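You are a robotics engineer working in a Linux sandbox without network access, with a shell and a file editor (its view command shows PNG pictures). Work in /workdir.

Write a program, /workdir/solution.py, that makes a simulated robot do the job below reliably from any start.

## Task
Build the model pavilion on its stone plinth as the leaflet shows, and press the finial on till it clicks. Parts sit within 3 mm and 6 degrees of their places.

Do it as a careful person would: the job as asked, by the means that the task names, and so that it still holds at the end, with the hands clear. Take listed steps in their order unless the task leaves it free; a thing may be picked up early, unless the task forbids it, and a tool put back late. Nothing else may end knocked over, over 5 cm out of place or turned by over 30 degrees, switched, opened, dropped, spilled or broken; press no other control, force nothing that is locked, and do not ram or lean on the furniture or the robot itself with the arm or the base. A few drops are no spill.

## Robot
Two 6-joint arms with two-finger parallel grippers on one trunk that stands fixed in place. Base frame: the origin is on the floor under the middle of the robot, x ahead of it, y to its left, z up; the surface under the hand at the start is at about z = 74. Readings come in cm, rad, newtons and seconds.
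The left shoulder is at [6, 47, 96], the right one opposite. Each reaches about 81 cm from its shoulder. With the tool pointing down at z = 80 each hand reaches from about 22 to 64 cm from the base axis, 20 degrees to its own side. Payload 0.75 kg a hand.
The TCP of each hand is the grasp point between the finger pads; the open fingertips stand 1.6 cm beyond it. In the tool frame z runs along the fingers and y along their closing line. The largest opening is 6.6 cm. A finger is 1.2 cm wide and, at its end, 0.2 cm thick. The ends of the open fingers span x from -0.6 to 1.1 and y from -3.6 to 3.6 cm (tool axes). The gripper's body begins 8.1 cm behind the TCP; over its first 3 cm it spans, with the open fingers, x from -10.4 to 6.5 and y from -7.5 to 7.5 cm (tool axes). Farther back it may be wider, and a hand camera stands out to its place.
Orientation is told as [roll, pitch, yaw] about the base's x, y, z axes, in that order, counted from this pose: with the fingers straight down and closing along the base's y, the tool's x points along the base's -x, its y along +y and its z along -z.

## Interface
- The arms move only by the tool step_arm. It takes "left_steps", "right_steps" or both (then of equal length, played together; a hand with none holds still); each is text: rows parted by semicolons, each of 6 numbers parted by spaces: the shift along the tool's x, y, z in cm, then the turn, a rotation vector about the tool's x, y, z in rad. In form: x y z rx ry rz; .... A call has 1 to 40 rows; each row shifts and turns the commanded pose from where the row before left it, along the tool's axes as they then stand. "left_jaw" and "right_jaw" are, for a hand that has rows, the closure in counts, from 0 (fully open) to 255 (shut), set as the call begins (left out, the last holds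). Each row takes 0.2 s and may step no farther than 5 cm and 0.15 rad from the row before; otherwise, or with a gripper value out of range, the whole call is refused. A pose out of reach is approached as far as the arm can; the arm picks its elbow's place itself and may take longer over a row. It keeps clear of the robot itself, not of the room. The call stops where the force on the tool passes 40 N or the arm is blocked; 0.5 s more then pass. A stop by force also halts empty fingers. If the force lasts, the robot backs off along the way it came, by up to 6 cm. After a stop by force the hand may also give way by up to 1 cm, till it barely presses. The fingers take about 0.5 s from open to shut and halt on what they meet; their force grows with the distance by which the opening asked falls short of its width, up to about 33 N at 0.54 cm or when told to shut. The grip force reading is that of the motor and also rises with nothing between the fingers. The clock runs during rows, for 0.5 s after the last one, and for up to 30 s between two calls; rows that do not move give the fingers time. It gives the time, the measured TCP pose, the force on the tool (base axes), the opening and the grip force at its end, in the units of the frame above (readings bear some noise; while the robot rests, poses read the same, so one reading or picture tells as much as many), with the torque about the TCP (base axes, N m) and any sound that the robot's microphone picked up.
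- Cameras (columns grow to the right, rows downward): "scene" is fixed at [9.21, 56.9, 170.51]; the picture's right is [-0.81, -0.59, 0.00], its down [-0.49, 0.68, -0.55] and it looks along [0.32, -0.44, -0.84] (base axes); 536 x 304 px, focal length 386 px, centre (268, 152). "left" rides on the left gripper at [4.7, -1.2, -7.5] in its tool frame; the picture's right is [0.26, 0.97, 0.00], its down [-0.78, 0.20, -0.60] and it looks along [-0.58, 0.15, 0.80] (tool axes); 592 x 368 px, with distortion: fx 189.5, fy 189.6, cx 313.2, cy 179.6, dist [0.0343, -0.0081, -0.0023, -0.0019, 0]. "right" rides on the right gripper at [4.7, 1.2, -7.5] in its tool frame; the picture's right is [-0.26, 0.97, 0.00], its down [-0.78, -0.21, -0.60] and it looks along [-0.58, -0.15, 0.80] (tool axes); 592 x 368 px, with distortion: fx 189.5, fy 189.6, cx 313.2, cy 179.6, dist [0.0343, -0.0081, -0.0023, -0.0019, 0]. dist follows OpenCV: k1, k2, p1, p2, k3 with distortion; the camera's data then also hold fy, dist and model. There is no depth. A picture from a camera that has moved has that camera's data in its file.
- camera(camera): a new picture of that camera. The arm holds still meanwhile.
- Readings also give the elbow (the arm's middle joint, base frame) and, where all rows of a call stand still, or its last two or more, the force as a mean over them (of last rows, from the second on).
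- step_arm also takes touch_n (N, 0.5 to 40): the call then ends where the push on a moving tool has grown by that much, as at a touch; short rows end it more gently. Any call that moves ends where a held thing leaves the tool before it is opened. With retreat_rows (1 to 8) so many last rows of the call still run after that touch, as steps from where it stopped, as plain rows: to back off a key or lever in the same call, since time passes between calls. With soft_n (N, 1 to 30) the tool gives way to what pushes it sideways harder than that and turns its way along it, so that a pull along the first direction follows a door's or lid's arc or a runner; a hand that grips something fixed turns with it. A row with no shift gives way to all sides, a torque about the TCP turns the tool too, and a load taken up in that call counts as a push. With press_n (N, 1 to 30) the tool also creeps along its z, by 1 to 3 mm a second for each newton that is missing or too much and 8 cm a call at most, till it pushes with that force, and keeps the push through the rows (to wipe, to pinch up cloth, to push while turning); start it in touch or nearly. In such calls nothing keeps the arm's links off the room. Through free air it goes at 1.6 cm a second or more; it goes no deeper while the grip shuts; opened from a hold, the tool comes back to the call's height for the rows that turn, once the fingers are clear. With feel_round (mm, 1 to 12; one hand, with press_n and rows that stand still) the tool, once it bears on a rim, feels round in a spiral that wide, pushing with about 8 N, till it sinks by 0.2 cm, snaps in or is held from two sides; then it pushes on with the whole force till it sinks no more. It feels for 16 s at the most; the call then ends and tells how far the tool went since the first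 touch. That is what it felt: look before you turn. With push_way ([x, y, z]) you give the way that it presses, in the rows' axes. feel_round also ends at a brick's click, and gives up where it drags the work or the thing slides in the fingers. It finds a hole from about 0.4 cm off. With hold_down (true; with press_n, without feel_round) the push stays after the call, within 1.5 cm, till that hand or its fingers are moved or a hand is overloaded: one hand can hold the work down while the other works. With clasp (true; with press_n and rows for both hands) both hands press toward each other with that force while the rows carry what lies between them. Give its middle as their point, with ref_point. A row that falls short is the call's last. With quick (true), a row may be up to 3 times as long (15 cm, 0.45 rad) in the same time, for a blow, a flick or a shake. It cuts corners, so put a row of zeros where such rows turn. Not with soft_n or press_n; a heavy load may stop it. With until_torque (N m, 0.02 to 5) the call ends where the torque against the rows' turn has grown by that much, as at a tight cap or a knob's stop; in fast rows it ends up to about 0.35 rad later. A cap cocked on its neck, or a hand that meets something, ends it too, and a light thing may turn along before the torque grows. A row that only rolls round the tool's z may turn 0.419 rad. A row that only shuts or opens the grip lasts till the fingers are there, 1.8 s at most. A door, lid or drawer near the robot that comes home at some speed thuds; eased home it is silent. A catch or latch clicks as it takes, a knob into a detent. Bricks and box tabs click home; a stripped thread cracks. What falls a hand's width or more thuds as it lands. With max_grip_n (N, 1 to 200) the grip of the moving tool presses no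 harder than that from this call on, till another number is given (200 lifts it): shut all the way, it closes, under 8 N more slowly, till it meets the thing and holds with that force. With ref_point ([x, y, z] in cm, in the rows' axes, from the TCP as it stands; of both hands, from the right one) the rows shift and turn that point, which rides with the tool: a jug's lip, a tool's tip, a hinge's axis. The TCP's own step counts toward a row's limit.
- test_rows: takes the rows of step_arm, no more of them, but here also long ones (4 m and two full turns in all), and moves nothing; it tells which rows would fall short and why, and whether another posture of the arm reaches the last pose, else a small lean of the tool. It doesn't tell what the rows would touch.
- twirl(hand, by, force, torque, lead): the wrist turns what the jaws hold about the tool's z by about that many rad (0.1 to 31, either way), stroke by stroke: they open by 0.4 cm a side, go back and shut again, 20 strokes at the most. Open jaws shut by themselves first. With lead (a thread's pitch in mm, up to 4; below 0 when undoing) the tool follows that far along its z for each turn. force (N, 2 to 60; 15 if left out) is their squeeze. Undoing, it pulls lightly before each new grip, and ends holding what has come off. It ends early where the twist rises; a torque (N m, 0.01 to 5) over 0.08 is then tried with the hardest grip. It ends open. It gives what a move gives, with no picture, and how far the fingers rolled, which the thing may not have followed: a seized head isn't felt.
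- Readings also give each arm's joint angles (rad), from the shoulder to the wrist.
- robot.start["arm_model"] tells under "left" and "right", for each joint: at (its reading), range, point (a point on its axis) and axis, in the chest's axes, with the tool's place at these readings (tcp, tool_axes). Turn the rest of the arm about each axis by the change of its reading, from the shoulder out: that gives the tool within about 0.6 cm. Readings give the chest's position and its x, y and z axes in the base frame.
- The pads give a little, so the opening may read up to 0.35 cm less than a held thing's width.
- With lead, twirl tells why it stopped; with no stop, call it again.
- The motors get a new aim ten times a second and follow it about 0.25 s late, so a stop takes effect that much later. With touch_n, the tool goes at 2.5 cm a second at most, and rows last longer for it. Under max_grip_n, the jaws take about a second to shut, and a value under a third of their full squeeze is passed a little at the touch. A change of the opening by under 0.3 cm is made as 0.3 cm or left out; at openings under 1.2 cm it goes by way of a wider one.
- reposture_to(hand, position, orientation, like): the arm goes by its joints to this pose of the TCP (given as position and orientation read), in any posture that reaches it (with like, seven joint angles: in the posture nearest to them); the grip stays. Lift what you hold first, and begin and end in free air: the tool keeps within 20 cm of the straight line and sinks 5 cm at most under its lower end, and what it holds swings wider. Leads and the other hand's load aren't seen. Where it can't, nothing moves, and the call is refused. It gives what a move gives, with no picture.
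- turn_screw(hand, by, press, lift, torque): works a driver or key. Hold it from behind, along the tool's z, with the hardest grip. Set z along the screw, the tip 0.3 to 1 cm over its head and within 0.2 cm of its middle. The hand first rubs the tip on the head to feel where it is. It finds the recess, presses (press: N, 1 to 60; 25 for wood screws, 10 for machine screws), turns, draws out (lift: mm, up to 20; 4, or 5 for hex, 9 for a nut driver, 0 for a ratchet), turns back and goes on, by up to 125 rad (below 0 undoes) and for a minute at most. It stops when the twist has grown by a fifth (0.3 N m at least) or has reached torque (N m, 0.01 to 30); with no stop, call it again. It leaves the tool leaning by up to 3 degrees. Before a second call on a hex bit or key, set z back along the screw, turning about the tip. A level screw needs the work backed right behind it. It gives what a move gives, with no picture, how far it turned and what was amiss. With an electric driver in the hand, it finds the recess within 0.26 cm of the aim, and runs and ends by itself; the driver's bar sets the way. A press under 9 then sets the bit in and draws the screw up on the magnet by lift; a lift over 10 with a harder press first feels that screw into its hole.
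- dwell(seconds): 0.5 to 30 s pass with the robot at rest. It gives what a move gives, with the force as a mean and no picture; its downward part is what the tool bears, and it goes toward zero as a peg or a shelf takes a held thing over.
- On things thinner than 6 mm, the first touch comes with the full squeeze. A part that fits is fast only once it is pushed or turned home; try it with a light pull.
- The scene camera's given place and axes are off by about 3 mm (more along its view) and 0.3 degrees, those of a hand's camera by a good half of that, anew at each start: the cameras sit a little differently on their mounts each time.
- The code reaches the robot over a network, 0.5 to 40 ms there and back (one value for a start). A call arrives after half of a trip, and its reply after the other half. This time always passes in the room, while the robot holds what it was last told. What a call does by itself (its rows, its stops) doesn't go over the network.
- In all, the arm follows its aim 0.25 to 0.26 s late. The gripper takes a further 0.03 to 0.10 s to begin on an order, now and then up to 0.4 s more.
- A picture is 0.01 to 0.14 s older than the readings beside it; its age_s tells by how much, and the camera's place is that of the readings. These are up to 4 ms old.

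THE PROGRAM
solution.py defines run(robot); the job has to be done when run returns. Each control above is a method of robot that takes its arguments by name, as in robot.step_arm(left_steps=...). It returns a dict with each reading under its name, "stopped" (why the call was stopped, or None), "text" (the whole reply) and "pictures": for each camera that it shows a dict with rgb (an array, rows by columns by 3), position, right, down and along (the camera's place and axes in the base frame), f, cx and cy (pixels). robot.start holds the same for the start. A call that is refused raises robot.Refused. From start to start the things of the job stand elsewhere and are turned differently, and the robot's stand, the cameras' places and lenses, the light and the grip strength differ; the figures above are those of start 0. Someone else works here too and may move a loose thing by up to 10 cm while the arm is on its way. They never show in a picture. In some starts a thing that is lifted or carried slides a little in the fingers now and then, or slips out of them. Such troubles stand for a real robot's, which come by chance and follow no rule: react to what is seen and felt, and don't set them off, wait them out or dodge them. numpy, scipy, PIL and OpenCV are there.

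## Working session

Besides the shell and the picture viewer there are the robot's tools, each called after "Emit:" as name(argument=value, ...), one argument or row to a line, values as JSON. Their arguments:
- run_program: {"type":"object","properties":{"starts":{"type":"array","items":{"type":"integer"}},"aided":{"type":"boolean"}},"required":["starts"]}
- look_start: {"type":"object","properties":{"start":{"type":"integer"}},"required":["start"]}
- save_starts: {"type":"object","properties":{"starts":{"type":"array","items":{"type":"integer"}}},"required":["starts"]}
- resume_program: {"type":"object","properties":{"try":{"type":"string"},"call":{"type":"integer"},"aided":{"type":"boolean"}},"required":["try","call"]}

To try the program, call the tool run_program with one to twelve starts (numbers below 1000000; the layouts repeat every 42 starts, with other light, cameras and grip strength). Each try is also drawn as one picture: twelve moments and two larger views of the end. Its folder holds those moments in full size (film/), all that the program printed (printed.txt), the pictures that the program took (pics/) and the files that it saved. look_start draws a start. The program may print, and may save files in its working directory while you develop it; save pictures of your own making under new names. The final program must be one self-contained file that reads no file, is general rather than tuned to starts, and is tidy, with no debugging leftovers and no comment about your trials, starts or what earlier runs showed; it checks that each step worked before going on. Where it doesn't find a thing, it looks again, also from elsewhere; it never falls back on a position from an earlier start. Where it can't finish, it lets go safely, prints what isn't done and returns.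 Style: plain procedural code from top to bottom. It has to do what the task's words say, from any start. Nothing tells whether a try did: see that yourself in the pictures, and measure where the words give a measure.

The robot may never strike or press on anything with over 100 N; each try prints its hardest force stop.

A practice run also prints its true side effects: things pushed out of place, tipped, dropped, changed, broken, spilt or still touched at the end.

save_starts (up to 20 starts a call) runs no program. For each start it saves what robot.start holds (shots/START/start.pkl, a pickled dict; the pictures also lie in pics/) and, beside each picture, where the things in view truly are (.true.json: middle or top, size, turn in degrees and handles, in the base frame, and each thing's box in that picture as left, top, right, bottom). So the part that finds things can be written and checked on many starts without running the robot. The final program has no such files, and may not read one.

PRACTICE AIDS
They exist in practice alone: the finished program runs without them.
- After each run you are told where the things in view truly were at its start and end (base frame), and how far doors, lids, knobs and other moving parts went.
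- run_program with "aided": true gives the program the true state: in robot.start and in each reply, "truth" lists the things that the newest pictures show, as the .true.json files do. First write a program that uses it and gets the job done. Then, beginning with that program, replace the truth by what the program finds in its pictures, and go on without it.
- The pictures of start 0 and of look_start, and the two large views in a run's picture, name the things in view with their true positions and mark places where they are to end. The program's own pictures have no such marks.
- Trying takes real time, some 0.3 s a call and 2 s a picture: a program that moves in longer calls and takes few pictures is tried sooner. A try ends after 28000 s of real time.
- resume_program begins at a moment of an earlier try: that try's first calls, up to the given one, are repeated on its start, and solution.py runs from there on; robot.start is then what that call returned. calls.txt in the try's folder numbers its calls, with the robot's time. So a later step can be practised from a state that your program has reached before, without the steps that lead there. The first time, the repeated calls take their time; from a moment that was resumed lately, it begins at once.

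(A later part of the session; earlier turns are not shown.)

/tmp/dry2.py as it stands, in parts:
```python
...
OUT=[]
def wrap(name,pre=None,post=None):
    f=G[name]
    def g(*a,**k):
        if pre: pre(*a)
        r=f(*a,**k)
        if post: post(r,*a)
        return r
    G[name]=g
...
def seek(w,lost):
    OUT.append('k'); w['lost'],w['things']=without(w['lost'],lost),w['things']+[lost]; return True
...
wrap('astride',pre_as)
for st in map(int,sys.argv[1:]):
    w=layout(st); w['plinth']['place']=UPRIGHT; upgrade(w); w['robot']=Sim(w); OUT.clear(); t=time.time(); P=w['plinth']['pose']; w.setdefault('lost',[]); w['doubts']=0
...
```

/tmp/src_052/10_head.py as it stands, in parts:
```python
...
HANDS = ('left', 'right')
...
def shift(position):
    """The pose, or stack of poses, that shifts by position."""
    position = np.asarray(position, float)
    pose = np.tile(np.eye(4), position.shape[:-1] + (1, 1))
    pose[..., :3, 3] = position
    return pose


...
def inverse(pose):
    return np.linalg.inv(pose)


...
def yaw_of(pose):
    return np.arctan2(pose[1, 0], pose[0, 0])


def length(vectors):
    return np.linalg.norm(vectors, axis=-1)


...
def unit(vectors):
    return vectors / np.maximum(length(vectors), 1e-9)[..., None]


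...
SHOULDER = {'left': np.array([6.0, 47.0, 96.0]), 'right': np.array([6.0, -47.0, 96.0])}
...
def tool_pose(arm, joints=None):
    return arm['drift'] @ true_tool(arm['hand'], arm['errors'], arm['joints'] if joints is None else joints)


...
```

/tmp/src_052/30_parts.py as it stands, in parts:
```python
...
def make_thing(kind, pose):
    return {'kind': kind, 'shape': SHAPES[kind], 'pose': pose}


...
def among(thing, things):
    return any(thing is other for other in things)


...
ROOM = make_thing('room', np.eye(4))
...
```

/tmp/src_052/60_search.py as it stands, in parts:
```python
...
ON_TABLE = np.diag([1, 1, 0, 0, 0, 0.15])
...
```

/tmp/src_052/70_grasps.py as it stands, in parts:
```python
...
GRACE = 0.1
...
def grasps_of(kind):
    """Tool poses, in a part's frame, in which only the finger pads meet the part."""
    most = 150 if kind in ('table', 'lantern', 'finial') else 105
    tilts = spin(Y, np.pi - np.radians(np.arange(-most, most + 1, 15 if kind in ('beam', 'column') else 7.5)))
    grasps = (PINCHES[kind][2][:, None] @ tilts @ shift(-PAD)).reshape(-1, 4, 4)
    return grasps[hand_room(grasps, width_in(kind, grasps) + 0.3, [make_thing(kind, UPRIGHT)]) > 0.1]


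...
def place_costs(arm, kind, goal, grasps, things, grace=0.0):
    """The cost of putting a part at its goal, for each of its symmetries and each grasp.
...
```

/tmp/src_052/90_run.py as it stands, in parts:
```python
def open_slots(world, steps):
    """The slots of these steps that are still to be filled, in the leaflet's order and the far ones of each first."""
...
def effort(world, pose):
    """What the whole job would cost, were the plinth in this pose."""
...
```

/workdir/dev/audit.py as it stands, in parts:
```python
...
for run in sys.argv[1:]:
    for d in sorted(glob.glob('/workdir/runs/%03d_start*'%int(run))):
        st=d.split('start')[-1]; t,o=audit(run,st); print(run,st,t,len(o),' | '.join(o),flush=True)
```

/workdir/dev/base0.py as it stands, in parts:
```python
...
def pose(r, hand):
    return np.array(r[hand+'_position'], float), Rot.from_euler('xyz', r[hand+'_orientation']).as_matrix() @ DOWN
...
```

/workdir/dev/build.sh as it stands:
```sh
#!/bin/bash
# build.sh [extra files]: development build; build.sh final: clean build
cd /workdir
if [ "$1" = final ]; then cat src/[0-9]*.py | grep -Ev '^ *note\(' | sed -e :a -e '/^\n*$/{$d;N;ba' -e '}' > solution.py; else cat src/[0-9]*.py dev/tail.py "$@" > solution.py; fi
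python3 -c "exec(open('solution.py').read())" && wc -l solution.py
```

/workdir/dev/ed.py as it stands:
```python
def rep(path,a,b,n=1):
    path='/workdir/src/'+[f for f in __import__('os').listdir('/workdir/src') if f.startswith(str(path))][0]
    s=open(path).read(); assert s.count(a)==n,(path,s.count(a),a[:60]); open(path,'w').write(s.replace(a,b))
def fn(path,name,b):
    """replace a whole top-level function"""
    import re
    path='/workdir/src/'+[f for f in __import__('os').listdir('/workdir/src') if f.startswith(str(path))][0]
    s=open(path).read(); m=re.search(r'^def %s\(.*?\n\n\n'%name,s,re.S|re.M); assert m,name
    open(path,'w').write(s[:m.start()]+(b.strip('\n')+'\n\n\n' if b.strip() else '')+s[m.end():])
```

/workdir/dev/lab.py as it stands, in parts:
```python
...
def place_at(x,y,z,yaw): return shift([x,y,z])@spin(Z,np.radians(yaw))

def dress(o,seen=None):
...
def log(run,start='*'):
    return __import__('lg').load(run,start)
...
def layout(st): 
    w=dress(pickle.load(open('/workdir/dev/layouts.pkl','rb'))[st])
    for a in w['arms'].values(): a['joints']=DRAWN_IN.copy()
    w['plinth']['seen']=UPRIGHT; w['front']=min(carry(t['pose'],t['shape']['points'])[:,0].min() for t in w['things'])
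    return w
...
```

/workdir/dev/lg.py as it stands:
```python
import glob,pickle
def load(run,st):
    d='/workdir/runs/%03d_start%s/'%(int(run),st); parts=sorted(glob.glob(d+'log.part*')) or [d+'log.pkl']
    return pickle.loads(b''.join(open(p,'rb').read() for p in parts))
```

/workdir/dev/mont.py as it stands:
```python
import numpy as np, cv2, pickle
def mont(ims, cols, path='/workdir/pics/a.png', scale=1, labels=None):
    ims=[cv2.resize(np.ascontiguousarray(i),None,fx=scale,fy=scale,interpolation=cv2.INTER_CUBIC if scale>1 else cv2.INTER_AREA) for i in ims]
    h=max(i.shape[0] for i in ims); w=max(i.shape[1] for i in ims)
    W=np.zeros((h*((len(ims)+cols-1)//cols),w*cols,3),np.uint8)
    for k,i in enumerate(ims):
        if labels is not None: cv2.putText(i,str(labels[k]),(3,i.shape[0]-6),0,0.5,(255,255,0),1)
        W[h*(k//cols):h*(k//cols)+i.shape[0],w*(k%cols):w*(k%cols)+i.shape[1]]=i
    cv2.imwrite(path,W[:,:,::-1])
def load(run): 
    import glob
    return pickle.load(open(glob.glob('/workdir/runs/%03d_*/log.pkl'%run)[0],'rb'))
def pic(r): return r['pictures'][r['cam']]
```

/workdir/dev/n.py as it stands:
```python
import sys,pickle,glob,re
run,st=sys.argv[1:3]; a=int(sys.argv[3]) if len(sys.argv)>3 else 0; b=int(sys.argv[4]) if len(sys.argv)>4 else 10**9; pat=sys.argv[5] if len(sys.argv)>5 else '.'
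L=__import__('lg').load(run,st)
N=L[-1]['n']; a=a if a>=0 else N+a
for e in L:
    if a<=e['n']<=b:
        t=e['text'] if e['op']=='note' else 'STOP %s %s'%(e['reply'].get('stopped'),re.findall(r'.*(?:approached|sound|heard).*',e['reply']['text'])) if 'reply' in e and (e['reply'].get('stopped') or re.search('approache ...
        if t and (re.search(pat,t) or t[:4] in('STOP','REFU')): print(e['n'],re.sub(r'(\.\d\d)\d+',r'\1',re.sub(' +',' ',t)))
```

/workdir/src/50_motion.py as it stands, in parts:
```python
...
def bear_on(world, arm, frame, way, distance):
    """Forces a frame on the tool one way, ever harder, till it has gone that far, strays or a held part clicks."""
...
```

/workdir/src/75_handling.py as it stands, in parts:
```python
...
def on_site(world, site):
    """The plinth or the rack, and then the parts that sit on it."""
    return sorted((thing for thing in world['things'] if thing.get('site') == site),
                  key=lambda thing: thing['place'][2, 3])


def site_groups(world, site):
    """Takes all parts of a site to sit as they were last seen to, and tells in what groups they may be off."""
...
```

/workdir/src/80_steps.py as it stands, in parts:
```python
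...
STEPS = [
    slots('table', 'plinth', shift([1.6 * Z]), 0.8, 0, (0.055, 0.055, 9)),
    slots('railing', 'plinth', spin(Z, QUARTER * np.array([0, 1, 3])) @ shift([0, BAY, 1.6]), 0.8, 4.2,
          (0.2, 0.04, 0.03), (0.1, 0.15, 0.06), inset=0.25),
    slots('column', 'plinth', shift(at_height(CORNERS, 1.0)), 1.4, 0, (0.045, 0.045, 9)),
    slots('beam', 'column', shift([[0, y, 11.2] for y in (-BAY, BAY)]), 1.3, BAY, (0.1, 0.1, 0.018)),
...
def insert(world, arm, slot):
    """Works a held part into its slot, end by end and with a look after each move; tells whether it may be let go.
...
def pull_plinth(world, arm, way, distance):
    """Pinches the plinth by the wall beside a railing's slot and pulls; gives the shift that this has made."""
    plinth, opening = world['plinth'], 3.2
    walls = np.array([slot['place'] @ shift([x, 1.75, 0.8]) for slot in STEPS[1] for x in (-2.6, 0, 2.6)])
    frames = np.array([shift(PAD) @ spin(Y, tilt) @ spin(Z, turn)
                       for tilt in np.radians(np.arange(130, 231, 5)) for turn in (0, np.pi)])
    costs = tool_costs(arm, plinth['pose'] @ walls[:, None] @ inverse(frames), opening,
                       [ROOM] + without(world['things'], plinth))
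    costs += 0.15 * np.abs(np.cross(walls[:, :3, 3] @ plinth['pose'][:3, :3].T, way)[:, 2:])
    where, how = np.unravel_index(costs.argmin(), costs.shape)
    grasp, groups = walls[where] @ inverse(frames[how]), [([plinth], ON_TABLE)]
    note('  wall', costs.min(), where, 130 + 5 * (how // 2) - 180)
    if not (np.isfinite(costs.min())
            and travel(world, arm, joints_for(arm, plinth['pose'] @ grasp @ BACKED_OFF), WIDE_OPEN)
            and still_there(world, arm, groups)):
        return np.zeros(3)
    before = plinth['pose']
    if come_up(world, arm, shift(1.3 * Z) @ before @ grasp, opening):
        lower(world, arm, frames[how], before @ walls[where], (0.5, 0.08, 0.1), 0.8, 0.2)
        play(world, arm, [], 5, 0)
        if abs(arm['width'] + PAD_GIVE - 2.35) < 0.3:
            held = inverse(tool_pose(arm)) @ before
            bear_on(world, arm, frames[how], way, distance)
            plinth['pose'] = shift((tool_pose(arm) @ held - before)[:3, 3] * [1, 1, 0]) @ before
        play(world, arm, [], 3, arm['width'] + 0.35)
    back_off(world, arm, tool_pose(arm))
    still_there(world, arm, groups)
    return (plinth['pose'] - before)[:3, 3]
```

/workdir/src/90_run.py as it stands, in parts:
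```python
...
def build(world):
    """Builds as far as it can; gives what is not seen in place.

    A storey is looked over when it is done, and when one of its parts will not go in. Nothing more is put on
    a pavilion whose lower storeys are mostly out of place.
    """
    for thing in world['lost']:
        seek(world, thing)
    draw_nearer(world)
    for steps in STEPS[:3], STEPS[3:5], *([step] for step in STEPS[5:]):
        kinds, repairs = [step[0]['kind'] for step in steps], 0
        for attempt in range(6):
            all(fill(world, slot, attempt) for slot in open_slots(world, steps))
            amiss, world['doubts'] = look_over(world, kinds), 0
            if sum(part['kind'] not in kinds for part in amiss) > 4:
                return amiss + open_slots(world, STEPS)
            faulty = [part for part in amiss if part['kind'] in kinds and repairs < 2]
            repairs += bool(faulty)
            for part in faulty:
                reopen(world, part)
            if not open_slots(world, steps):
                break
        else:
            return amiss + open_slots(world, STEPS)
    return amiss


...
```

Emit:
run_program(
  starts=[475,517,481,488,462,465,466,467,468,469,470,473],
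  aided=true,
)

```text
start 475: the program ran to its end; ended at 2069 s after 1388 calls; force stops 0; side effects: none; picture: runs/053_start475/film.png
truly, at the start (base frame, cm): stone plinth middle [53.7, 1.4, 75.2], turned -80.0 degrees; pavilion column middle [49.0, 34.4, 80.2], turned -118.0 degrees; pavilion column middle [46.4, 29.4, 80.2], turned -118.0 degrees; pavilion column middle [44.0, 37.0, 80.2], turned -118.0 degrees; pavilion column middle [41.5, 32.0, 80.2], turned -118.0 degrees; pavilion railing middle [41.5, 26.1, 77.1], turned -28.0 degrees; pavilion railing middle [39.5, 22.1, 77.1], turned -28.0 degrees; pavilion railing middle [37.4, 18.1, 77.1], turned -28.0 degrees; model table middle [38.1, -10.1, 75.9], turned -76.0 degrees; pavilion beam middle [27.6, 10.4, 74.7], turned -91.0 degrees; pavilion beam middle [42.5, 47.5, 74.7], turned 35.0 degrees; pavilion beam middle [58.1, 30.9, 74.7], turned -85.0 degrees; pavilion beam middle [65.2, 31.0, 74.7], turned -116.0 degrees; large pavilion roof middle [55.7, -24.1, 76.6], turned 106.0 degrees; pavilion lantern middle [39.1, 8.0, 75.9], turned 98.0 degrees; small pavilion roof middle [36.7, -29.2, 76.7], turned 16.0 degrees
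truly, at the end (base frame, cm): stone plinth middle [50.4, 1.6, 75.2], turned -80.0 degrees; pavilion column middle [45.1, 6.3, 80.7], turned -139.0 degrees; pavilion column middle [47.0, -4.6, 80.7], turned 159.0 degrees; pavilion column middle [56.0, 8.2, 80.7], turned 129.0 degrees; pavilion column middle [57.9, -2.6, 80.7], turned 156.0 degrees; pavilion railing middle [50.6, 7.2, 77.7], turned -170.0 degrees; pavilion railing middle [52.4, -3.7, 77.7], turned 10.0 degrees; pavilion railing middle [56.9, 2.7, 77.7], turned 100.0 degrees; model table middle [51.5, 1.8, 77.5], turned 18.0 degrees; pavilion beam middle [46.1, 0.8, 85.9], turned 100.0 degrees; large pavilion roof middle [51.6, 1.8, 88.5], turned 10.0 degrees; pavilion lantern middle [51.6, 1.8, 92.2], turned 10.0 degrees; small pavilion roof middle [51.7, 1.9, 96.1], turned -80.0 degrees; roof finial middle [51.7, 1.9, 99.7], turned -91.0 degrees; parts holder middle [42.1, 27.0, 74.9], turned -118.0 degrees
The pavilion is built.
calls 1388 pictures 297 cpu 211 real 2489

start 517: the program ran to its end; ended at 2526 s after 1611 calls; force stops 0; side effects: none; picture: runs/053_start517/film.png
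truly, at the start (base frame, cm): stone plinth middle [53.7, 1.4, 75.2], turned -80.0 degrees; pavilion column middle [49.0, 34.4, 80.2], turned -118.0 degrees; pavilion column middle [46.4, 29.4, 80.2], turned -118.0 degrees; pavilion column middle [44.0, 37.0, 80.2], turned -118.0 degrees; pavilion column middle [41.5, 32.0, 80.2], turned -118.0 degrees; pavilion railing middle [41.5, 26.1, 77.1], turned -28.0 degrees; pavilion railing middle [39.5, 22.1, 77.1], turned -28.0 degrees; pavilion railing middle [37.4, 18.1, 77.1], turned -28.0 degrees; model table middle [38.1, -10.1, 75.9], turned -76.0 degrees; pavilion beam middle [27.6, 10.4, 74.7], turned -91.0 degrees; pavilion beam middle [42.5, 47.5, 74.7], turned 35.0 degrees; pavilion beam middle [58.1, 30.9, 74.7], turned -85.0 degrees; pavilion beam middle [65.2, 31.0, 74.7], turned -116.0 degrees; large pavilion roof middle [55.7, -24.1, 76.6], turned 106.0 degrees; pavilion lantern middle [39.1, 8.0, 75.9], turned 98.0 degrees; small pavilion roof middle [36.7, -29.2, 76.7], turned 16.0 degrees
truly, at the end (base frame, cm): stone plinth middle [50.4, 1.0, 75.2], turned -80.0 degrees; pavilion column middle [45.1, 5.6, 80.7], turned -140.0 degrees; pavilion column middle [47.1, -5.2, 80.7], turned 159.0 degrees; pavilion column middle [57.9, -3.2, 80.7], turned 142.0 degrees; pavilion railing middle [56.9, 2.1, 77.7], turned 100.0 degrees; pavilion railing middle [52.4, -4.2, 77.7], turned 10.0 degrees; pavilion railing middle [50.5, 6.6, 77.7], turned -170.0 degrees; model table middle [51.6, 1.2, 77.5], turned -128.0 degrees; pavilion beam middle [46.1, 0.2, 85.9], turned 101.0 degrees; large pavilion roof middle [51.5, 1.2, 88.4], turned 11.0 degrees; pavilion lantern middle [51.6, 1.2, 92.1], turned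 12.0 degrees; small pavilion roof middle [51.6, 1.2, 96.1], turned 102.0 degrees; roof finial middle [51.6, 1.2, 99.7], turned -87.0 degrees; parts holder middle [41.9, 27.1, 74.9], turned -117.0 degrees
The pavilion is built.
calls 1611 pictures 337 cpu 219 real 2839

start 481: the program ran to its end; ended at 1913 s after 1205 calls; force stops 0; side effects: none; picture: runs/053_start481/film.png
truly, at the start (base frame, cm): stone plinth middle [58.0, -13.2, 75.2], turned -5.0 degrees; pavilion column middle [40.8, 17.3, 80.2], turned -92.0 degrees; pavilion column middle [40.6, 11.7, 80.2], turned -92.0 degrees; pavilion column middle [35.2, 17.6, 80.2], turned -92.0 degrees; pavilion column middle [35.0, 12.0, 80.2], turned -92.0 degrees; pavilion railing middle [37.6, 6.7, 77.1], turned -2.0 degrees; pavilion railing middle [37.4, 2.2, 77.1], turned -2.0 degrees; pavilion railing middle [37.2, -2.3, 77.1], turned -2.0 degrees; model table middle [67.5, 19.7, 75.9], turned -20.0 degrees; pavilion beam middle [39.7, 26.8, 74.7], turned -19.0 degrees; pavilion beam middle [50.8, 13.9, 74.7], turned -103.0 degrees; pavilion beam middle [56.6, 6.6, 74.7], turned -98.0 degrees; pavilion beam middle [62.6, 15.9, 74.7], turned -89.0 degrees; large pavilion roof middle [56.6, -44.2, 76.6], turned -100.0 degrees; pavilion lantern middle [31.8, -16.6, 75.9], turned -133.0 degrees; small pavilion roof middle [36.5, -41.7, 76.7], turned 36.0 degrees
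truly, at the end (base frame, cm): stone plinth middle [54.8, -15.0, 75.2], turned -5.0 degrees; pavilion column middle [49.0, -18.9, 80.7], turned -51.0 degrees; pavilion column middle [59.9, -19.8, 80.7], turned -51.0 degrees; pavilion column middle [49.9, -8.0, 80.7], turned -64.0 degrees; pavilion railing middle [49.4, -13.5, 77.7], turned 85.0 degrees; pavilion railing middle [55.4, -8.4, 77.7], turned -5.0 degrees; pavilion railing middle [60.4, -14.4, 77.7], turned 85.0 degrees; model table middle [54.9, -13.9, 77.5], turned -161.0 degrees; large pavilion roof middle [54.9, -13.8, 88.5], turned 176.0 degrees; pavilion lantern middle [55.0, -13.8, 92.2], turned -94.0 degrees; small pavilion roof middle [55.0, -13.8, 96.1], turned -4.0 degrees; roof finial middle [55.0, -13.8, 99.7], turned -105.0 degrees
The pavilion is built.
calls 1205 pictures 254 cpu 183 real 2222

start 488: the program ran to its end; ended at 1524 s after 606 calls; force stops 0; side effects: none; picture: runs/053_start488/film.png
truly, at the start (base frame, cm): stone plinth middle [55.8, -3.3, 75.2], turned -6.0 degrees; pavilion column middle [43.4, 30.3, 80.2], turned -104.0 degrees; pavilion column middle [42.1, 24.9, 80.2], turned -104.0 degrees; pavilion column middle [38.0, 31.6, 80.2], turned -104.0 degrees; pavilion column middle [36.7, 26.2, 80.2], turned -104.0 degrees; pavilion railing middle [38.2, 20.5, 77.1], turned -14.0 degrees; pavilion railing middle [37.1, 16.1, 77.1], turned -14.0 degrees; pavilion railing middle [36.0, 11.8, 77.1], turned -14.0 degrees; model table middle [41.2, -1.9, 75.9], turned -14.0 degrees; pavilion beam middle [50.8, 31.5, 74.7], turned -93.0 degrees; pavilion beam middle [72.2, 21.3, 74.7], turned -83.0 degrees; pavilion beam middle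 [57.4, 23.6, 74.7], turned -84.0 degrees; pavilion beam middle [67.8, 20.3, 74.7], turned -89.0 degrees; large pavilion roof middle [61.6, -37.6, 76.6], turned 7.0 degrees; pavilion lantern middle [36.4, -22.1, 75.9], turned 52.0 degrees; small pavilion roof middle [40.7, -39.4, 76.7], turned 75.0 degrees
truly, at the end (base frame, cm): stone plinth middle [54.7, 2.3, 75.2], turned -7.0 degrees; pavilion column middle [38.0, 31.6, 80.2], turned -104.0 degrees; pavilion railing middle [37.1, 16.1, 77.1], turned -14.0 degrees; pavilion railing middle [36.0, 11.8, 77.1], turned -14.0 degrees; model table middle [54.8, 3.4, 77.5], turned -8.0 degrees; pavilion beam middle [50.8, 31.5, 74.7], turned -93.0 degrees; pavilion beam middle [72.2, 21.3, 74.7], turned -83.0 degrees; pavilion beam middle [57.4, 23.6, 74.7], turned -84.0 degrees; pavilion beam middle [67.8, 20.3, 74.7], turned -89.0 degrees; large pavilion roof middle [61.6, -37.6, 76.6], turned 7.0 degrees; pavilion lantern middle [36.4, -22.1, 75.9], turned 52.0 degrees; small pavilion roof middle [40.7, -39.4, 76.7], turned 75.0 degrees; roof finial middle [65.2, -21.4, 75.1], turned -87.0 degrees
Not done. Not seen in place: railing, railing, railing, column, column, column, column, beam, beam, beam, beam, large roof, lantern, small roof, finial
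calls 606 pictures 141 cpu 103 real 1206

start 462: the program ran to its end; ended at 1713 s after 1059 calls; force stops 0; side effects: none; picture: runs/053_start462/film.png
truly, at the start (base frame, cm): 
truly, at the end (base frame, cm): stone plinth middle [37.6, 1.2, 75.2], turned 97.0 degrees; pavilion column middle [31.7, -5.1, 80.7], turned 68.0 degrees; pavilion column middle [30.3, 5.9, 80.7], turned 7.0 degrees; pavilion railing middle [35.7, 6.5, 77.7], turned 7.0 degrees; pavilion railing middle [31.0, 0.5, 77.7], turned -83.0 degrees; pavilion railing middle [37.1, -4.4, 77.7], turned 7.0 degrees; model table middle [36.4, 1.1, 77.5], turned 67.0 degrees; pavilion beam middle [37.2, -4.4, 85.9], turned 7.0 degrees; large pavilion roof middle [36.4, 1.0, 88.5], turned 97.0 degrees; pavilion lantern middle [36.4, 1.0, 92.2], turned 97.0 degrees; small pavilion roof middle [36.4, 1.0, 96.1], turned 8.0 degrees; roof finial middle [36.4, 1.0, 99.7], turned -164.0 degrees; parts holder middle [36.2, 32.7, 74.9], turned -94.0 degrees
The pavilion is built.
calls 1059 pictures 240 cpu 163 real 1962

start 465: the program ran to its end; ended at 1685 s after 1055 calls; force stops 0; side effects: none; picture: runs/053_start465/film.png
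truly, at the start (base frame, cm): 
truly, at the end (base frame, cm): stone plinth middle [46.9, 4.7, 75.2], turned -155.0 degrees; pavilion column middle [54.7, 1.0, 80.7], turned -7.0 degrees; pavilion column middle [44.7, -3.6, 80.7], turned -19.0 degrees; pavilion column middle [40.1, 6.4, 80.7], turned -34.0 degrees; pavilion column middle [50.1, 11.0, 80.7], turned 129.0 degrees; pavilion railing middle [49.7, -1.3, 77.7], turned 25.0 degrees; pavilion railing middle [52.3, 6.0, 77.7], turned 114.0 degrees; model table middle [47.4, 3.7, 77.5], turned 2.0 degrees; large pavilion roof middle [47.4, 3.6, 88.5], turned 115.0 degrees; small pavilion roof middle [47.4, 3.7, 96.1], turned -65.0 degrees; roof finial middle [47.4, 3.7, 99.7], turned -174.0 degrees; parts holder middle [27.7, 31.2, 74.9], turned -92.0 degrees
The pavilion is built.
calls 1055 pictures 240 cpu 164 real 1962

start 466: the program ran to its end; ended at 1787 s after 1074 calls; force stops 0; side effects: none; picture: runs/053_start466/film.png
truly, at the start (base frame, cm): 
truly, at the end (base frame, cm): stone plinth middle [49.0, 2.7, 75.2], turned -72.0 degrees; pavilion column middle [57.0, -0.6, 80.7], turned -13.0 degrees; pavilion column middle [46.5, -3.9, 80.7], turned -57.0 degrees; pavilion column middle [43.1, 6.6, 80.7], turned 62.0 degrees; pavilion column middle [53.6, 10.0, 80.7], turned -162.0 degrees; pavilion railing middle [48.3, 8.3, 77.7], turned -162.0 degrees; pavilion railing middle [55.3, 4.8, 77.7], turned -72.0 degrees; pavilion railing middle [51.6, -2.2, 77.7], turned -162.0 degrees; model table middle [50.1, 3.0, 77.5], turned 116.0 degrees; large pavilion roof middle [50.2, 3.0, 88.5], turned -72.0 degrees; pavilion lantern middle [50.2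, 3.0, 92.1], turned -162.0 degrees; small pavilion roof middle [50.1, 2.9, 96.1], turned -72.0 degrees; roof finial middle [50.1, 2.9, 99.7], turned -89.0 degrees; parts holder middle [35.6, 28.2, 74.9], turned -84.0 degrees
The pavilion is built.
calls 1074 pictures 236 cpu 183 real 2089

start 467: the program ran to its end; ended at 2042 s after 1155 calls; force stops 0; side effects: none; picture: runs/053_start467/film.png
truly, at the start (base frame, cm): 
truly, at the end (base frame, cm): stone plinth middle [41.4, 6.3, 75.2], turned 70.0 degrees; pavilion column middle [43.7, -0.3, 80.7], turned 11.0 degrees; pavilion column middle [33.3, 3.4, 80.7], turned 40.0 degrees; pavilion railing middle [38.5, 1.5, 77.7], turned 160.0 degrees; large pavilion roof middle [40.3, 6.7, 88.5], turned 160.0 degrees; small pavilion roof middle [40.4, 6.7, 96.1], turned -110.0 degrees; roof finial middle [40.4, 6.7, 99.7], turned -169.0 degrees; parts holder middle [25.4, 31.6, 74.9], turned -91.0 degrees
The pavilion is built.
calls 1155 pictures 263 cpu 193 real 2179

start 468: the program ran to its end; ended at 2031 s after 1414 calls; force stops 0; side effects: none; picture: runs/053_start468/film.png
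truly, at the start (base frame, cm): 
truly, at the end (base frame, cm): stone plinth middle [34.2, 5.7, 75.2], turned -132.0 degrees; pavilion column middle [42.8, 5.3, 80.7], turned -72.0 degrees; pavilion column middle [34.6, 12.7, 80.7], turned -148.0 degrees; pavilion railing middle [38.6, 9.1, 77.7], turned -42.0 degrees; model table middle [35.0, 4.9, 77.5], turned -74.0 degrees; large pavilion roof middle [35.0, 4.8, 88.5], turned -132.0 degrees; pavilion lantern middle [35.0, 4.8, 92.1], turned -42.0 degrees; small pavilion roof middle [35.1, 4.8, 96.1], turned -132.0 degrees; roof finial middle [35.1, 4.8, 99.7], turned -66.0 degrees; parts holder middle [29.4, 32.6, 74.9], turned -95.0 degrees
The pavilion is built.
calls 1414 pictures 308 cpu 206 real 2421

start 469: the program ran to its end; ended at 2362 s after 1436 calls; force stops 0; side effects: none; picture: runs/053_start469/film.png
truly, at the start (base frame, cm): stone plinth middle [45.4, -9.6, 75.2], turned -83.0 degrees; pavilion column middle [35.3, 27.8, 80.2], turned -90.0 degrees; pavilion column middle [35.3, 22.2, 80.2], turned -90.0 degrees; pavilion column middle [29.7, 27.8, 80.2], turned -90.0 degrees; pavilion column middle [29.7, 22.2, 80.2], turned -90.0 degrees; pavilion railing middle [32.4, 17.0, 77.1], turned 0.0 degrees; pavilion railing middle [32.4, 12.5, 77.1], turned 0.0 degrees; pavilion railing middle [32.4, 8.0, 77.1], turned 0.0 degrees; model table middle [27.9, -2.0, 75.9], turned -73.0 degrees; pavilion beam middle [39.5, 37.6, 74.7], turned 169.0 degrees; pavilion beam middle [59.0, -3.8, 74.7], turned -95.0 degrees; pavilion beam middle [51.4, 24.0, 74.7], turned -92.0 degrees; pavilion beam middle [60.8, 18.6, 74.7], turned -67.0 degrees; large pavilion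 roof middle [50.3, -32.7, 76.6], turned -12.0 degrees; pavilion lantern middle [33.9, -44.2, 75.9], turned -43.0 degrees; small pavilion roof middle [31.5, -33.3, 76.7], turned -16.0 degrees
truly, at the end (base frame, cm): stone plinth middle [42.0, -10.1, 75.2], turned -83.0 degrees; pavilion column middle [37.0, -5.1, 80.7], turned -129.0 degrees; pavilion column middle [38.3, -16.1, 80.7], turned 41.0 degrees; pavilion column middle [49.2, -14.8, 80.7], turned -175.0 degrees; pavilion railing middle [43.7, -15.5, 77.7], turned 7.0 degrees; pavilion railing middle [48.5, -9.4, 77.7], turned 97.0 degrees; model table middle [43.1, -10.0, 77.5], turned -88.0 degrees; pavilion beam middle [42.4, -4.5, 85.9], turned -173.0 degrees; pavilion beam middle [43.7, -15.4, 85.9], turned 7.0 degrees; large pavilion roof middle [43.2, -10.0, 88.5], turned 97.0 degrees; pavilion lantern middle [43.2, -10.0, 92.2], turned -173.0 degrees; small pavilion roof middle [43.2, -10.0, 96.1], turned -83.0 degrees; roof finial middle [43.2, -10.0, 99.7], turned 168.0 degrees
The pavilion is built.
calls 1436 pictures 302 cpu 225 real 2689

start 470: the program ran to its end; ended at 1789 s after 1138 calls; force stops 0; side effects: none; picture: runs/053_start470/film.png
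truly, at the start (base frame, cm): 
truly, at the end (base frame, cm): stone plinth middle [33.1, -2.9, 75.2], turned -176.0 degrees; pavilion column middle [38.3, 1.8, 80.7], turned -42.0 degrees; pavilion column middle [27.3, 1.1, 80.7], turned -42.0 degrees; large pavilion roof middle [33.2, -4.0, 88.5], turned -176.0 degrees; pavilion lantern middle [33.2, -4.0, 92.1], turned 4.0 degrees; small pavilion roof middle [33.2, -4.0, 96.1], turned -176.0 degrees; roof finial middle [33.2, -4.0, 99.7], turned -80.0 degrees; parts holder middle [30.2, 25.0, 74.9], turned -88.0 degrees
The pavilion is built.
calls 1138 pictures 247 cpu 169 real 2016

start 473: the program ran to its end; ended at 1985 s after 1268 calls; force stops 0; side effects: none; picture: runs/053_start473/film.png
truly, at the start (base frame, cm): 
truly, at the end (base frame, cm): stone plinth middle [52.0, -14.1, 75.2], turned -21.0 degrees; pavilion column middle [45.3, -16.3, 80.7], turned -81.0 degrees; pavilion column middle [49.2, -6.0, 80.7], turned -48.0 degrees; pavilion column middle [55.6, -20.2, 80.7], turned -108.0 degrees; pavilion railing middle [47.2, -11.2, 77.7], turned 69.0 degrees; pavilion railing middle [57.5, -15.1, 77.7], turned 69.0 degrees; model table middle [52.4, -13.1, 77.5], turned 123.0 degrees; pavilion beam middle [54.3, -8.0, 85.9], turned -20.0 degrees; large pavilion roof middle [52.5, -13.1, 88.5], turned 69.0 degrees; pavilion lantern middle [52.5, -13.1, 92.1], turned 69.0 degrees; small pavilion roof middle [52.5, -13.0, 96.1], turned 69.0 degrees; roof finial middle [52.5, -13.0, 99.7], turned 157.0 degrees
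The pavilion is built.
calls 1268 pictures 270 cpu 207 real 2369
```

```bash
cd /workdir/dev; ./build.sh final; python3 n.py 53 488 60 330 'pull_plinth|measure|fill|seek|look_over|set_aside|lose|pick_up|insert\[' | cut -c1-120 | head -50; python3 - <<'E'
import lg
L=lg.load(53,488); last=None
for e in L:
    if e['op']=='camera':
        for t in e['reply'].get('truth',[]):
            if 'plinth' in str(t.get('name') or t.get('thing')):
                k=str({a:b for a,b in t.items() if a in('middle','turn','turned','turn_deg')})
                if k!=last: print(e['n'],e['reply'].get('time_s'),k); last=k
E
```

```text
2408 solution.py
70 measure[69] -> [0.13 1. ] 0.4s
70 lose[70] plinth@[55.1 -1.9 74. ] -> None 0.0s
70 pull_plinth[67] left [-0.71 0.71 0. ] 2.48 -> [0. 0. 0.] 0.5s
117 seek[70] plinth@[58.3 3.9 74. ] -> True 3.2s
120 measure[119] -> [0.77 1. ] 0.1s
147 measure[146] -> [0.86 1. ] 0.1s
147 pull_plinth[117] right [-0.74 -0.68 0. ] 2.58 -> [-2.6 -1.37 0. ] 0.4s
152 measure[151] -> [0.88 1. ] 0.1s
176 measure[175] -> [0.92 1. ] 0.1s
176 pull_plinth[147] left [-0.75 0.67 0. ] 1.58 -> [-1.71 1.2 0. ] 0.3s
180 measure[179] -> [0.8 1. ] 0.1s
184 close_on[180] left table@[40.5 -1.6 74. ] -> True 0.0s
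186 pick_up[176] plan(0.33 left table@[40.5 -1.5 76.9]) -> True 0.2s
189 measure[188] -> [0.7 1. ] 0.0s
196 measure[194] -> [0.74 0.98 0.87] 0.2s
217 measure[215] -> [0.7 0.9 0.81] 0.2s
217 insert[194] left table@ -> True 0.6s
222 measure[220] -> [0.76 0.93 0.86] 0.2s
222 fill[176] table@ -> True 1.8s
222 lose[222] railing@[37.4 20.8 75. ] -> None 0.0s
222 fill[222] railing@ -> False 4.7s
245 look_over[222] [3] -> [0] 0.9s
289 seek[245] railing@[37.3 20.8 75.1] -> True 3.7s
289 lose[289] railing@[36.3 16.4 75. ] -> None 0.0s
289 fill[245] railing@ -> False 8.0s
311 look_over[289] [3] -> [0] 0.8s
5 None {}
```

```bash
cd /workdir/dev; ls ../runs/048_start4003; python3 n.py 53 488 0 72 'pull_plinth|effort' | cut -c1-120; python3 n.py 52 441 0 182 'pull_plinth|effort|seek|lose' | cut -c1-120; cat > /tmp/q.py <<'E'
exec(open('lab.py').read())
L=log(53,488); e=[e for e in L if e['op']=='snap' and e['name']=='fill'][0]; w=dress(e['state'])[0]
P=w['plinth']['pose']; print(P[:3,3],np.degrees(yaw_of(P)))
def reach(pose,grace):
    things=[ROOM,dict(w['plinth'],pose=pose)]; out=[]
    for slot in open_slots(dict(w,plinth=things[1]),STEPS):
        k=slot['kind']; g=pose@slot['place']
        out.append(min(place_costs(a,k,g,grasps_of(k),things,grace).min() for a in w['arms'].values())); things.append(make_thing(k,g))
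    return np.array(out).round(1)
for x,y in (54.8,3.4),(53.6,3.9),(54.6,6.9),(53.9,5.6),(52.5,3.9):
    Q=P.copy(); Q[:2,3]=x,y; t=time.time(); print(x,y,reach(Q,0),'%.1fs'%(time.time()-t)); print('   grace ',reach(Q,GRACE))
E
python3 /tmp/q.py
```

```text
calls.txt
film
film.png
pics
printed.txt
solution.py
67 effort[67] -> 69.79 13.6s
67 effort[67] -> 57.97 6.8s
70 pull_plinth[67] left [-0.71 0.71 0. ] 2.48 -> [0. 0. 0.] 0.5s
67 effort[67] -> 35.03 12.1s
67 effort[67] -> 24.10 6.3s
70 lose[70] plinth@[ 52. -10.6 74. ] -> None 0.0s
70 pull_plinth[67] left [-0.62 0.78 0. ] 2.19 -> [0. 0. 0.] 0.5s
117 seek[70] plinth@[ 42.2 -12.5 74. ] -> True 3.3s
149 pull_plinth[117] right [-0.78 -0.62 0. ] 2.74 -> [-2.53 -1.85 0. ] 0.4s
180 pull_plinth[149] left [-0.48 0.88 0. ] 2.09 -> [-1.34 1.68 0. ] 0.4s
[54.029  3.794 74.   ] -6.54674466632024
54.8 3.4 [0.4 inf 0.2 0.3 1.5 0.8 0.3 0.4 0.8 0.4 7.  0.6 0.4 0.2 0.3 0.1] 0.8s
   grace  [0.4 inf 0.2 0.3 1.5 0.8 0.3 0.4 0.8 0.4 7.  0.6 0.4 0.2 0.3 0.1]
53.6 3.9 [0.3 inf 0.2 0.2 1.3 0.7 0.3 0.4 0.7 0.3 6.9 0.3 0.3 0.2 0.2 0.1] 0.8s
   grace  [0.3 inf 0.2 0.2 1.3 0.7 0.3 0.4 0.7 0.3 6.9 0.3 0.3 0.2 0.2 0.1]
54.6 6.9 [0.2 inf 0.2 0.2 2.1 0.5 0.3 0.4 0.8 0.2 7.4 0.3 0.2 0.2 0.2 0.1] 0.8s
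   grace  [0.2 inf 0.2 0.2 2.1 0.5 0.3 0.4 0.8 0.2 6.9 0.3 0.2 0.2 0.2 0.1]
53.9 5.6 [0.2 inf 0.2 0.2 1.9 0.6 0.3 0.4 0.8 0.2 7.2 0.3 0.2 0.2 0.2 0.1] 0.8s
   grace  [0.2 inf 0.2 0.2 1.9 0.6 0.3 0.4 0.8 0.2 6.9 0.3 0.2 0.2 0.2 0.1]
52.5 3.9 [0.2 5.  0.2 0.2 1.  0.5 0.3 0.4 0.5 0.2 6.8 0.3 0.2 0.2 0.2 0.1] 0.8s
   grace  [0.2 5.  0.2 0.2 1.  0.5 0.3 0.4 0.5 0.2 6.8 0.3 0.2 0.2 0.2 0.1]
```

```bash
cd /workdir/dev; cat > /tmp/q.py <<'E'
exec(open('lab.py').read())
L=log(53,488); e=[e for e in L if e['op']=='snap' and e['name']=='fill'][0]; w=dress(e['state'])[0]
def reach(pose):
    things=[ROOM,dict(w['plinth'],pose=pose)]; out=[]
    for slot in open_slots(dict(w,plinth=things[1]),STEPS[:5]):
        k=slot['kind']; g=pose@slot['place']
        if k in('railing','beam'): out.append(min(place_costs(a,k,g,grasps_of(k),things).min() for a in w['arms'].values()))
        things.append(make_thing(k,g))
    return max(out[:3]),max(out[3:])
f=lambda c:'#' if np.isinf(c) else str(min(9,int(c)))
yaws=[float(a) for a in sys.argv[1:]]
print('yaws',yaws,'columns y=14..-10 step 3; rail/beam')
for x in 58,56.5,55,53.5,52,50.5:
    print(x,'\t','  |  '.join(' '.join(''.join(map(f,reach(place_at(x,y,74,yaw)))) for y in range(14,-11,-3)) for yaw in yaws))
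E
(python3 /tmp/q.py -6.5 -20 > /tmp/o1 & python3 /tmp/q.py 0 10 > /tmp/o2; wait); cat /tmp/o1 /tmp/o2; python3 - <<'E'
exec(open('lab.py').read())
print(' '.join('%d:(%.0f,%.0f,%.0f)'%(k,*w['plinth']['pose'][:2,3],np.degrees(yaw_of(w['plinth']['pose']))) for k in range(42) if (w:=layout(k))['plinth']['pose'][0,3]>46))
E
```

```text
yaws [-6.5, -20.0] columns y=14..-10 step 3; rail/beam
58 	 #9 #9 ## #8 #7 #7 #6 #6 46  |  #9 #9 #8 #7 47 26 23 21 42
56.5 	 #7 #8 #8 #7 #7 #6 56 36 23  |  #9 #8 #7 47 36 23 11 21 31
55 	 54 #7 #7 #7 #6 46 36 22 11  |  #9 #8 57 36 24 12 11 11 21
53.5 	 32 43 #6 #7 46 36 22 11 00  |  #8 #7 47 26 12 11 11 11 21
52 	 11 21 33 56 36 23 11 10 00  |  #8 57 36 23 11 00 00 11 11
50.5 	 00 11 21 33 23 11 00 00 00  |  33 47 24 11 11 00 00 00 11
yaws [0.0, 10.0] columns y=14..-10 step 3; rail/beam
58 	 #6 #7 #7 #7 #8 #8 #7 #7 #7  |  22 23 36 46 #6 #7 #7 #8 ##
56.5 	 43 56 #6 #7 #7 #7 #7 #6 66  |  11 11 22 36 46 #7 #7 #8 #9
55 	 21 33 46 #6 #7 #7 #6 46 33  |  00 11 11 22 36 46 #7 #7 #8
53.5 	 11 21 22 46 #6 #6 46 33 21  |  00 00 01 11 23 36 47 #7 #7
52 	 00 10 11 22 46 46 23 21 11  |  00 00 00 00 11 23 36 56 43
50.5 	 00 00 00 11 23 23 21 11 00  |  00 00 00 00 00 11 24 33 21Traceback (most recent call last):
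  File "<stdin>", line 2, in <module>
  File "<stdin>", line 2, in <genexpr>
  File "<string>", line 117, in layout
KeyError: 40
```

```bash
cd /workdir/dev; cp -r ../src /tmp/src_053; cat > /tmp/e.py <<'E'
from ed import *
fn(90,'draw_nearer','''
def within_reach(world, pose):
    """Whether the arms would reach every slot with a little to spare, were the plinth in this pose."""
    return all(any(np.isfinite(place_costs(arm, slot['kind'], shift(0.8 * X) @ pose @ slot['place'],
                                           grasps_of(slot['kind']), [ROOM])).any() for arm in world['arms'].values())
               for step in STEPS for slot in step)


def shift_wanted(world, pose):
    """How to shift the plinth from this pose: a little if that makes the job much easier, and more only if it must."""
    ways = unit((list(SHOULDER.values()) - pose[:3, 3]) * [1, 1, 0])
    for options in np.outer([0, -3.5], X), *(distance * ways for distance in (4.2, 5.5, 7, 9, 12)):
        options = [step for step in options if within_reach(world, shift(step) @ pose)]
        if options:
            return min(options, key=lambda step: effort(world, shift(step) @ pose) + 6 * step.any())
    return np.zeros(3)


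def draw_nearer(world):
    """Draws the plinth toward the robot as far as is wanted, and weighs that anew if it turns up elsewhere."""
    plinth, pulled = world['plinth'], np.zeros(3)
    wanted = shift_wanted(world, plinth['pose'])
    for hand in HANDS * 3:
        if not among(plinth, world['things']) and seek(world, plinth):
            wanted = shift_wanted(world, shift(-pulled) @ plinth['pose'])
        way = unit((SHOULDER[hand] - plinth['pose'][:3, 3]) * [1, 1, 0])
        if among(plinth, world['things']) and (wanted - pulled) @ way > 0.8:
            pulled += pull_plinth(world, world['arms'][hand], way, min((wanted - pulled) @ way, 4.2))
''')
E
python3 -c "import sys; sys.path.insert(0,'.'); exec(open('/tmp/e.py').read())"; cat > /tmp/q.py <<'E'
exec(open('lab.py').read())
for run in sys.argv[1:]:
  for d in sorted(glob.glob('/workdir/runs/%03d_start*'%int(run))):
    st=d.split('start')[-1]; L=log(run,st)
    P=[re.sub(r'\s+',' ',e['text'][11:-5]) for e in L if e['op']=='note' and e['text'].startswith('pull_plinth')]
    W=[e['world'] for e in L if e['op']=='camera' and len(e['world']['things'])>5][0]; w=dress(W); p0=w['plinth']['pose']
    w1=dress([e for e in L if e['op']=='snap' and e['name']=='fill'][0]['state'])[0]; p1=w1['plinth']['pose']
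    r=[int(within_reach(w,q)) for q in (p0,shift(-3.5*X)@p0,p1)]
    if P or min(r)==0: print('L%d'%(int(st)%42),r,(p1-p0)[:2,3].round(1),'%.0f'%np.degrees(yaw_of(inverse(p0)@p1)),['%s>%.1f'%(re.search(r'(\S+) ->',p)[1],length(np.array(p.split('-> [')[1].split(']')[0].split(),float))) for p in P])
E
(python3 /tmp/q.py 52 45 > /tmp/o1 & python3 /tmp/q.py 53 46 > /tmp/o2; wait); cat /tmp/o1 /tmp/o2 | tr -d "'"
```

```text
L13 [1, 1, 1] [-3.4 -0.4] -0 [2.57>2.8, 2.76>3.0]
L2 [1, 1, 1] [-3.3 -0.4] -0 [2.41>2.6, 2.95>3.1]
L9 [0, 1, 1] [-3.5  0. ] -1 [2.51>3.1, 2.88>2.9]
L16 [1, 1, 1] [-3.9  0.3] 1 [2.29>2.4, 2.96>3.1]
L18 [1, 1, 1] [-4.5  0.1] 1 [2.75>3.2, 1.81>2.4]
L19 [0, 1, 1] [-2.7 -1.4] 1 [2.33>0.0, 2.90>3.1, 1.55>0.0]
L21 [1, 1, 1] [-13.7  -2.1] -2 [2.19>0.0, 2.74>3.1, 2.09>2.1]
L26 [0, 1, 1] [-4.2  0.1] 1 [2.48>2.7, 2.09>2.5]
L31 [1, 1, 1] [-2.9 -0.6] -6 [2.51>2.1, 2.09>2.1]
L24 [1, 1, 1] [-2.9 -0.6] -3 [1.90>1.8, 2.45>2.4]
L7 [1, 1, 1] [-3.4 -0.5] 0 [2.04>2.6, 3.23>3.5]
L13 [1, 1, 1] [-3.4  0.1] -0 [2.58>2.9, 2.76>2.6]
L19 [0, 1, 1] [-3.1 -1.8] -0 [2.33>0.0, 2.90>3.6, 1.65>0.0]
L26 [0, 1, 0] [-1.1  5.7] -1 [2.48>0.0, 2.58>2.9, 1.58>2.1]
L13 [1, 1, 1] [-3.3 -0.4] 0 [2.58>2.7, 2.69>2.9]
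L9 [0, 1, 1] [-3.5 -0.7] 0 [2.51>2.8, 2.87>3.5]
L13 [1, 1, 1] [-3.3  0.2] -0 [2.57>2.9, 2.68>2.5]
L18 [1, 1, 1] [-4.4  0.1] 2 [2.75>3.1, 1.80>2.3]
L37 [1, 1, 1] [-3.1 -0.6] 1 [1.59>1.7, 2.80>2.8, 1.43>1.6, 0.99>1.3]
```

```bash
cd /workdir/dev; cat > /tmp/e.py <<'E'
from ed import *
rep(80,'''    """Pinches the plinth by the wall beside a railing's slot and pulls; gives the shift that this has made."""
    plinth, opening = world['plinth'], 3.2
''','''    """Pinches the plinth by the wall beside a railing's slot and pulls; gives the shift that this has made."""
    plinth, riders, opening, overrun = world['plinth'], on_site(world, 'plinth'), 3.2, 0.25
''')
rep(80,"[([plinth], ON_TABLE)]\n    note","[(riders, ON_TABLE)]\n    note")
rep(80,'''            bear_on(world, arm, frames[how], way, distance)
            plinth['pose'] = shift((tool_pose(arm) @ held - before)[:3, 3] * [1, 1, 0]) @ before
''','''            bear_on(world, arm, frames[how], way, distance - overrun)
            for thing in riders:
                thing['pose'] = shift((tool_pose(arm) @ held - before)[:3, 3] * [1, 1, 0]) @ thing['pose']
''')
rep(90,'''            if not open_slots(world, steps):
                break
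''','''            if not open_slots(world, steps):
                break
            if len(on_site(world, 'plinth')) in (1, 2) and not within_reach(world, world['plinth']['pose']):
                draw_nearer(world)
''')
E
python3 -c "import sys; sys.path.insert(0,'.'); exec(open('/tmp/e.py').read())"; awk 'length>120{print FILENAME": "FNR}' ../src/*.py; python3 audit.py 53 | grep -v " 0 $" | cut -c1-300; python3 s.py 53 2>&1 | cut -c1-330 | sed 's/[0-9]*:/:/g'; python3 - <<'E'
s=open('dry.py').read()
s=s.replace("for st in map(int","""def mv(r,w,slot,a):
    if slot['kind']=='table': w['plinth']['pose']=place_at(60,3.9,74,-6.5); site_groups(w,'plinth')
    if slot['kind']=='column': print(''.join(OUT),w['plinth']['pose'][:3,3]); sys.exit()
wrap('fill',None,mv)
for st in map(int""")
open('/tmp/dry2.py','w').write(s)
E
python3 /tmp/dry2.py 26 | cut -c1-600
```

```text
53 469 174 2 646 pick_up w6.6>6.6 start 3.0 fast 1.8 end 0.4 large roof | 694 pick_up w6.6>6.6 start 2.5 fast 2.0 end 0.4 large roof
53 517 180 1 1386 pick_up w6.6>6.6 start 3.0 fast 0.9 end 0.4 room
462| ta:pv. ra:pwss. ra:pwss. ra:pwss. co:pv. co:pv. co:pv. co:pv. be:pv. be:pv. be:pwvv.n be:pwv.n la:pv. la:pv. sm:pv. fi:pv^v<snap>_. 
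465| ta:pv. ra:phwss. ra:pwss. ra:pwss. co:pv. co:pv. co:pv^v. co:pv. be:phv. be:pv. be:pwv.n be:pw.n la:pv. la:pv. sm:pv. fi:pv<snap>_. 
466| ta:pv. ra:phwss. ra:pwss. ra:pwss. co:pv. co:pv. co:pv. co:pv. be:pv. be:pv. be:phwvv.n be:pwv.n la:pv. la:pv^v. sm:pv. fi:pv<snap>_. 
467| ta:pv. ra:LPkpwss. ra:LPkpws. ra:pws. co:pv. co:pv. co:pv. co:pv. be:pv. be:pv. be:pwvv.n be:pwvv.n la:pv. la:pv. sm:pv. fi:LPkpv<snap>_. 
468| ta:pv. ra:pws. ra:pwss. ra:pwss. co:pv. co:pv^v^v^v. co:pv^v. co:pv. be:pv^v. be:pv. be:pw^w^wv^w^wv.n be:pwv^w^w^wvv.n la:pv^v. la:pv. sm:pv. fi:pv^v<snap>_. 
469| ta:v_uv_upv. ra:pwss. ra:phwss. ra:phwss. co:pv. co:pv. co:pv. co:phv. be:phv. be:LPkphv. be:phwv.n be:phwvv.nnnpwv.n la:pv. la:pv. sm:!kpv. fi:pv<snap>_. 
470| ta:pv. ra:pwss. ra:pwss. ra:phw^wss. co:pv. co:pv. co:pv. co:pv. be:LPkpv. be:pv. be:pw^wv.n be:pwv.n la:pv. la:pv. sm:pv. fi:pv<snap>_. 
473| ta:pdpv. ra:pw. ra:pwss. ra:phwss. co:pv^v. co:pv. co:pv. co:pv. be:pv^v. be:phv. be:phwv.n be:phwvv.nnnnnn la:pv. la:pv^v. sm:pv. fi:pv<snap>_. 
475| ta:v_uv_upv. ra:phwss. ra:pwss. ra:pwsw^ws. co:pv. co:pv. co:pv. co:pv^v. be:pv^v. be:pv. be:phwv.n be:Lkpw^wvv.pw^w^w^wvv.n la:pv. la:pv. sm:pv. fi:pv<snap>_. 
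481| ta:uv_uupdpv. ra:pws. ra:pwss. ra:pwss. co:pv^v. co:pv. co:pv. co:pv. be:phv. be:phv. be:phwvv.n be:phwvv.n la:pv. la:pv. sm:pv. fi:pdpv<snap>_. 
488| ta:Lukv_uv_upv. ra:L FAIL ra:kL FAIL ra:kL FAIL ra:kL FAIL ra:kL FAIL ra:kL FAIL 
517| ta:v_uv_upv^v. ra:ph.wss. ra:pwss. ra:pw^wss. co:p.v. co:pv. co:pv. co:pv^v. be:pv. be:pv. be:phwv.n be:LPkLPkLkpw^w^w^w^wI.w^wv.npwv. FAIL be:n la:pv. la:LPkpv. sm:pv. fi:pv^v<snap>_. 
26 [inf [71.4 21.6 74. ] [1.6, 0.1]][inf [67.  20.6 75.4] [0.6, 0.3]](0.5 5 45)vu(0.6 3 25)vu(0.4 5 40)vu ta73:pavi. ra113:pavssi. ra159:[inf [37.4 20.9 75. ] [inf, inf]]FAIL ra184:k[inf [36.3 16.5 75. ] [inf, inf]]FAIL ra208:k[inf [37.4 20.9 75. ] [inf, inf]]FAIL ra232:k[inf [36.3 16.5 75. ] [inf, inf]]FAIL ra257:k[inf [37.4 20.9 75. ] [inf, inf]]FAIL ra281:k[inf [36.3 16.5 75. ] [inf, inf]]FAIL 306 [4.852 5.778] 47s
```

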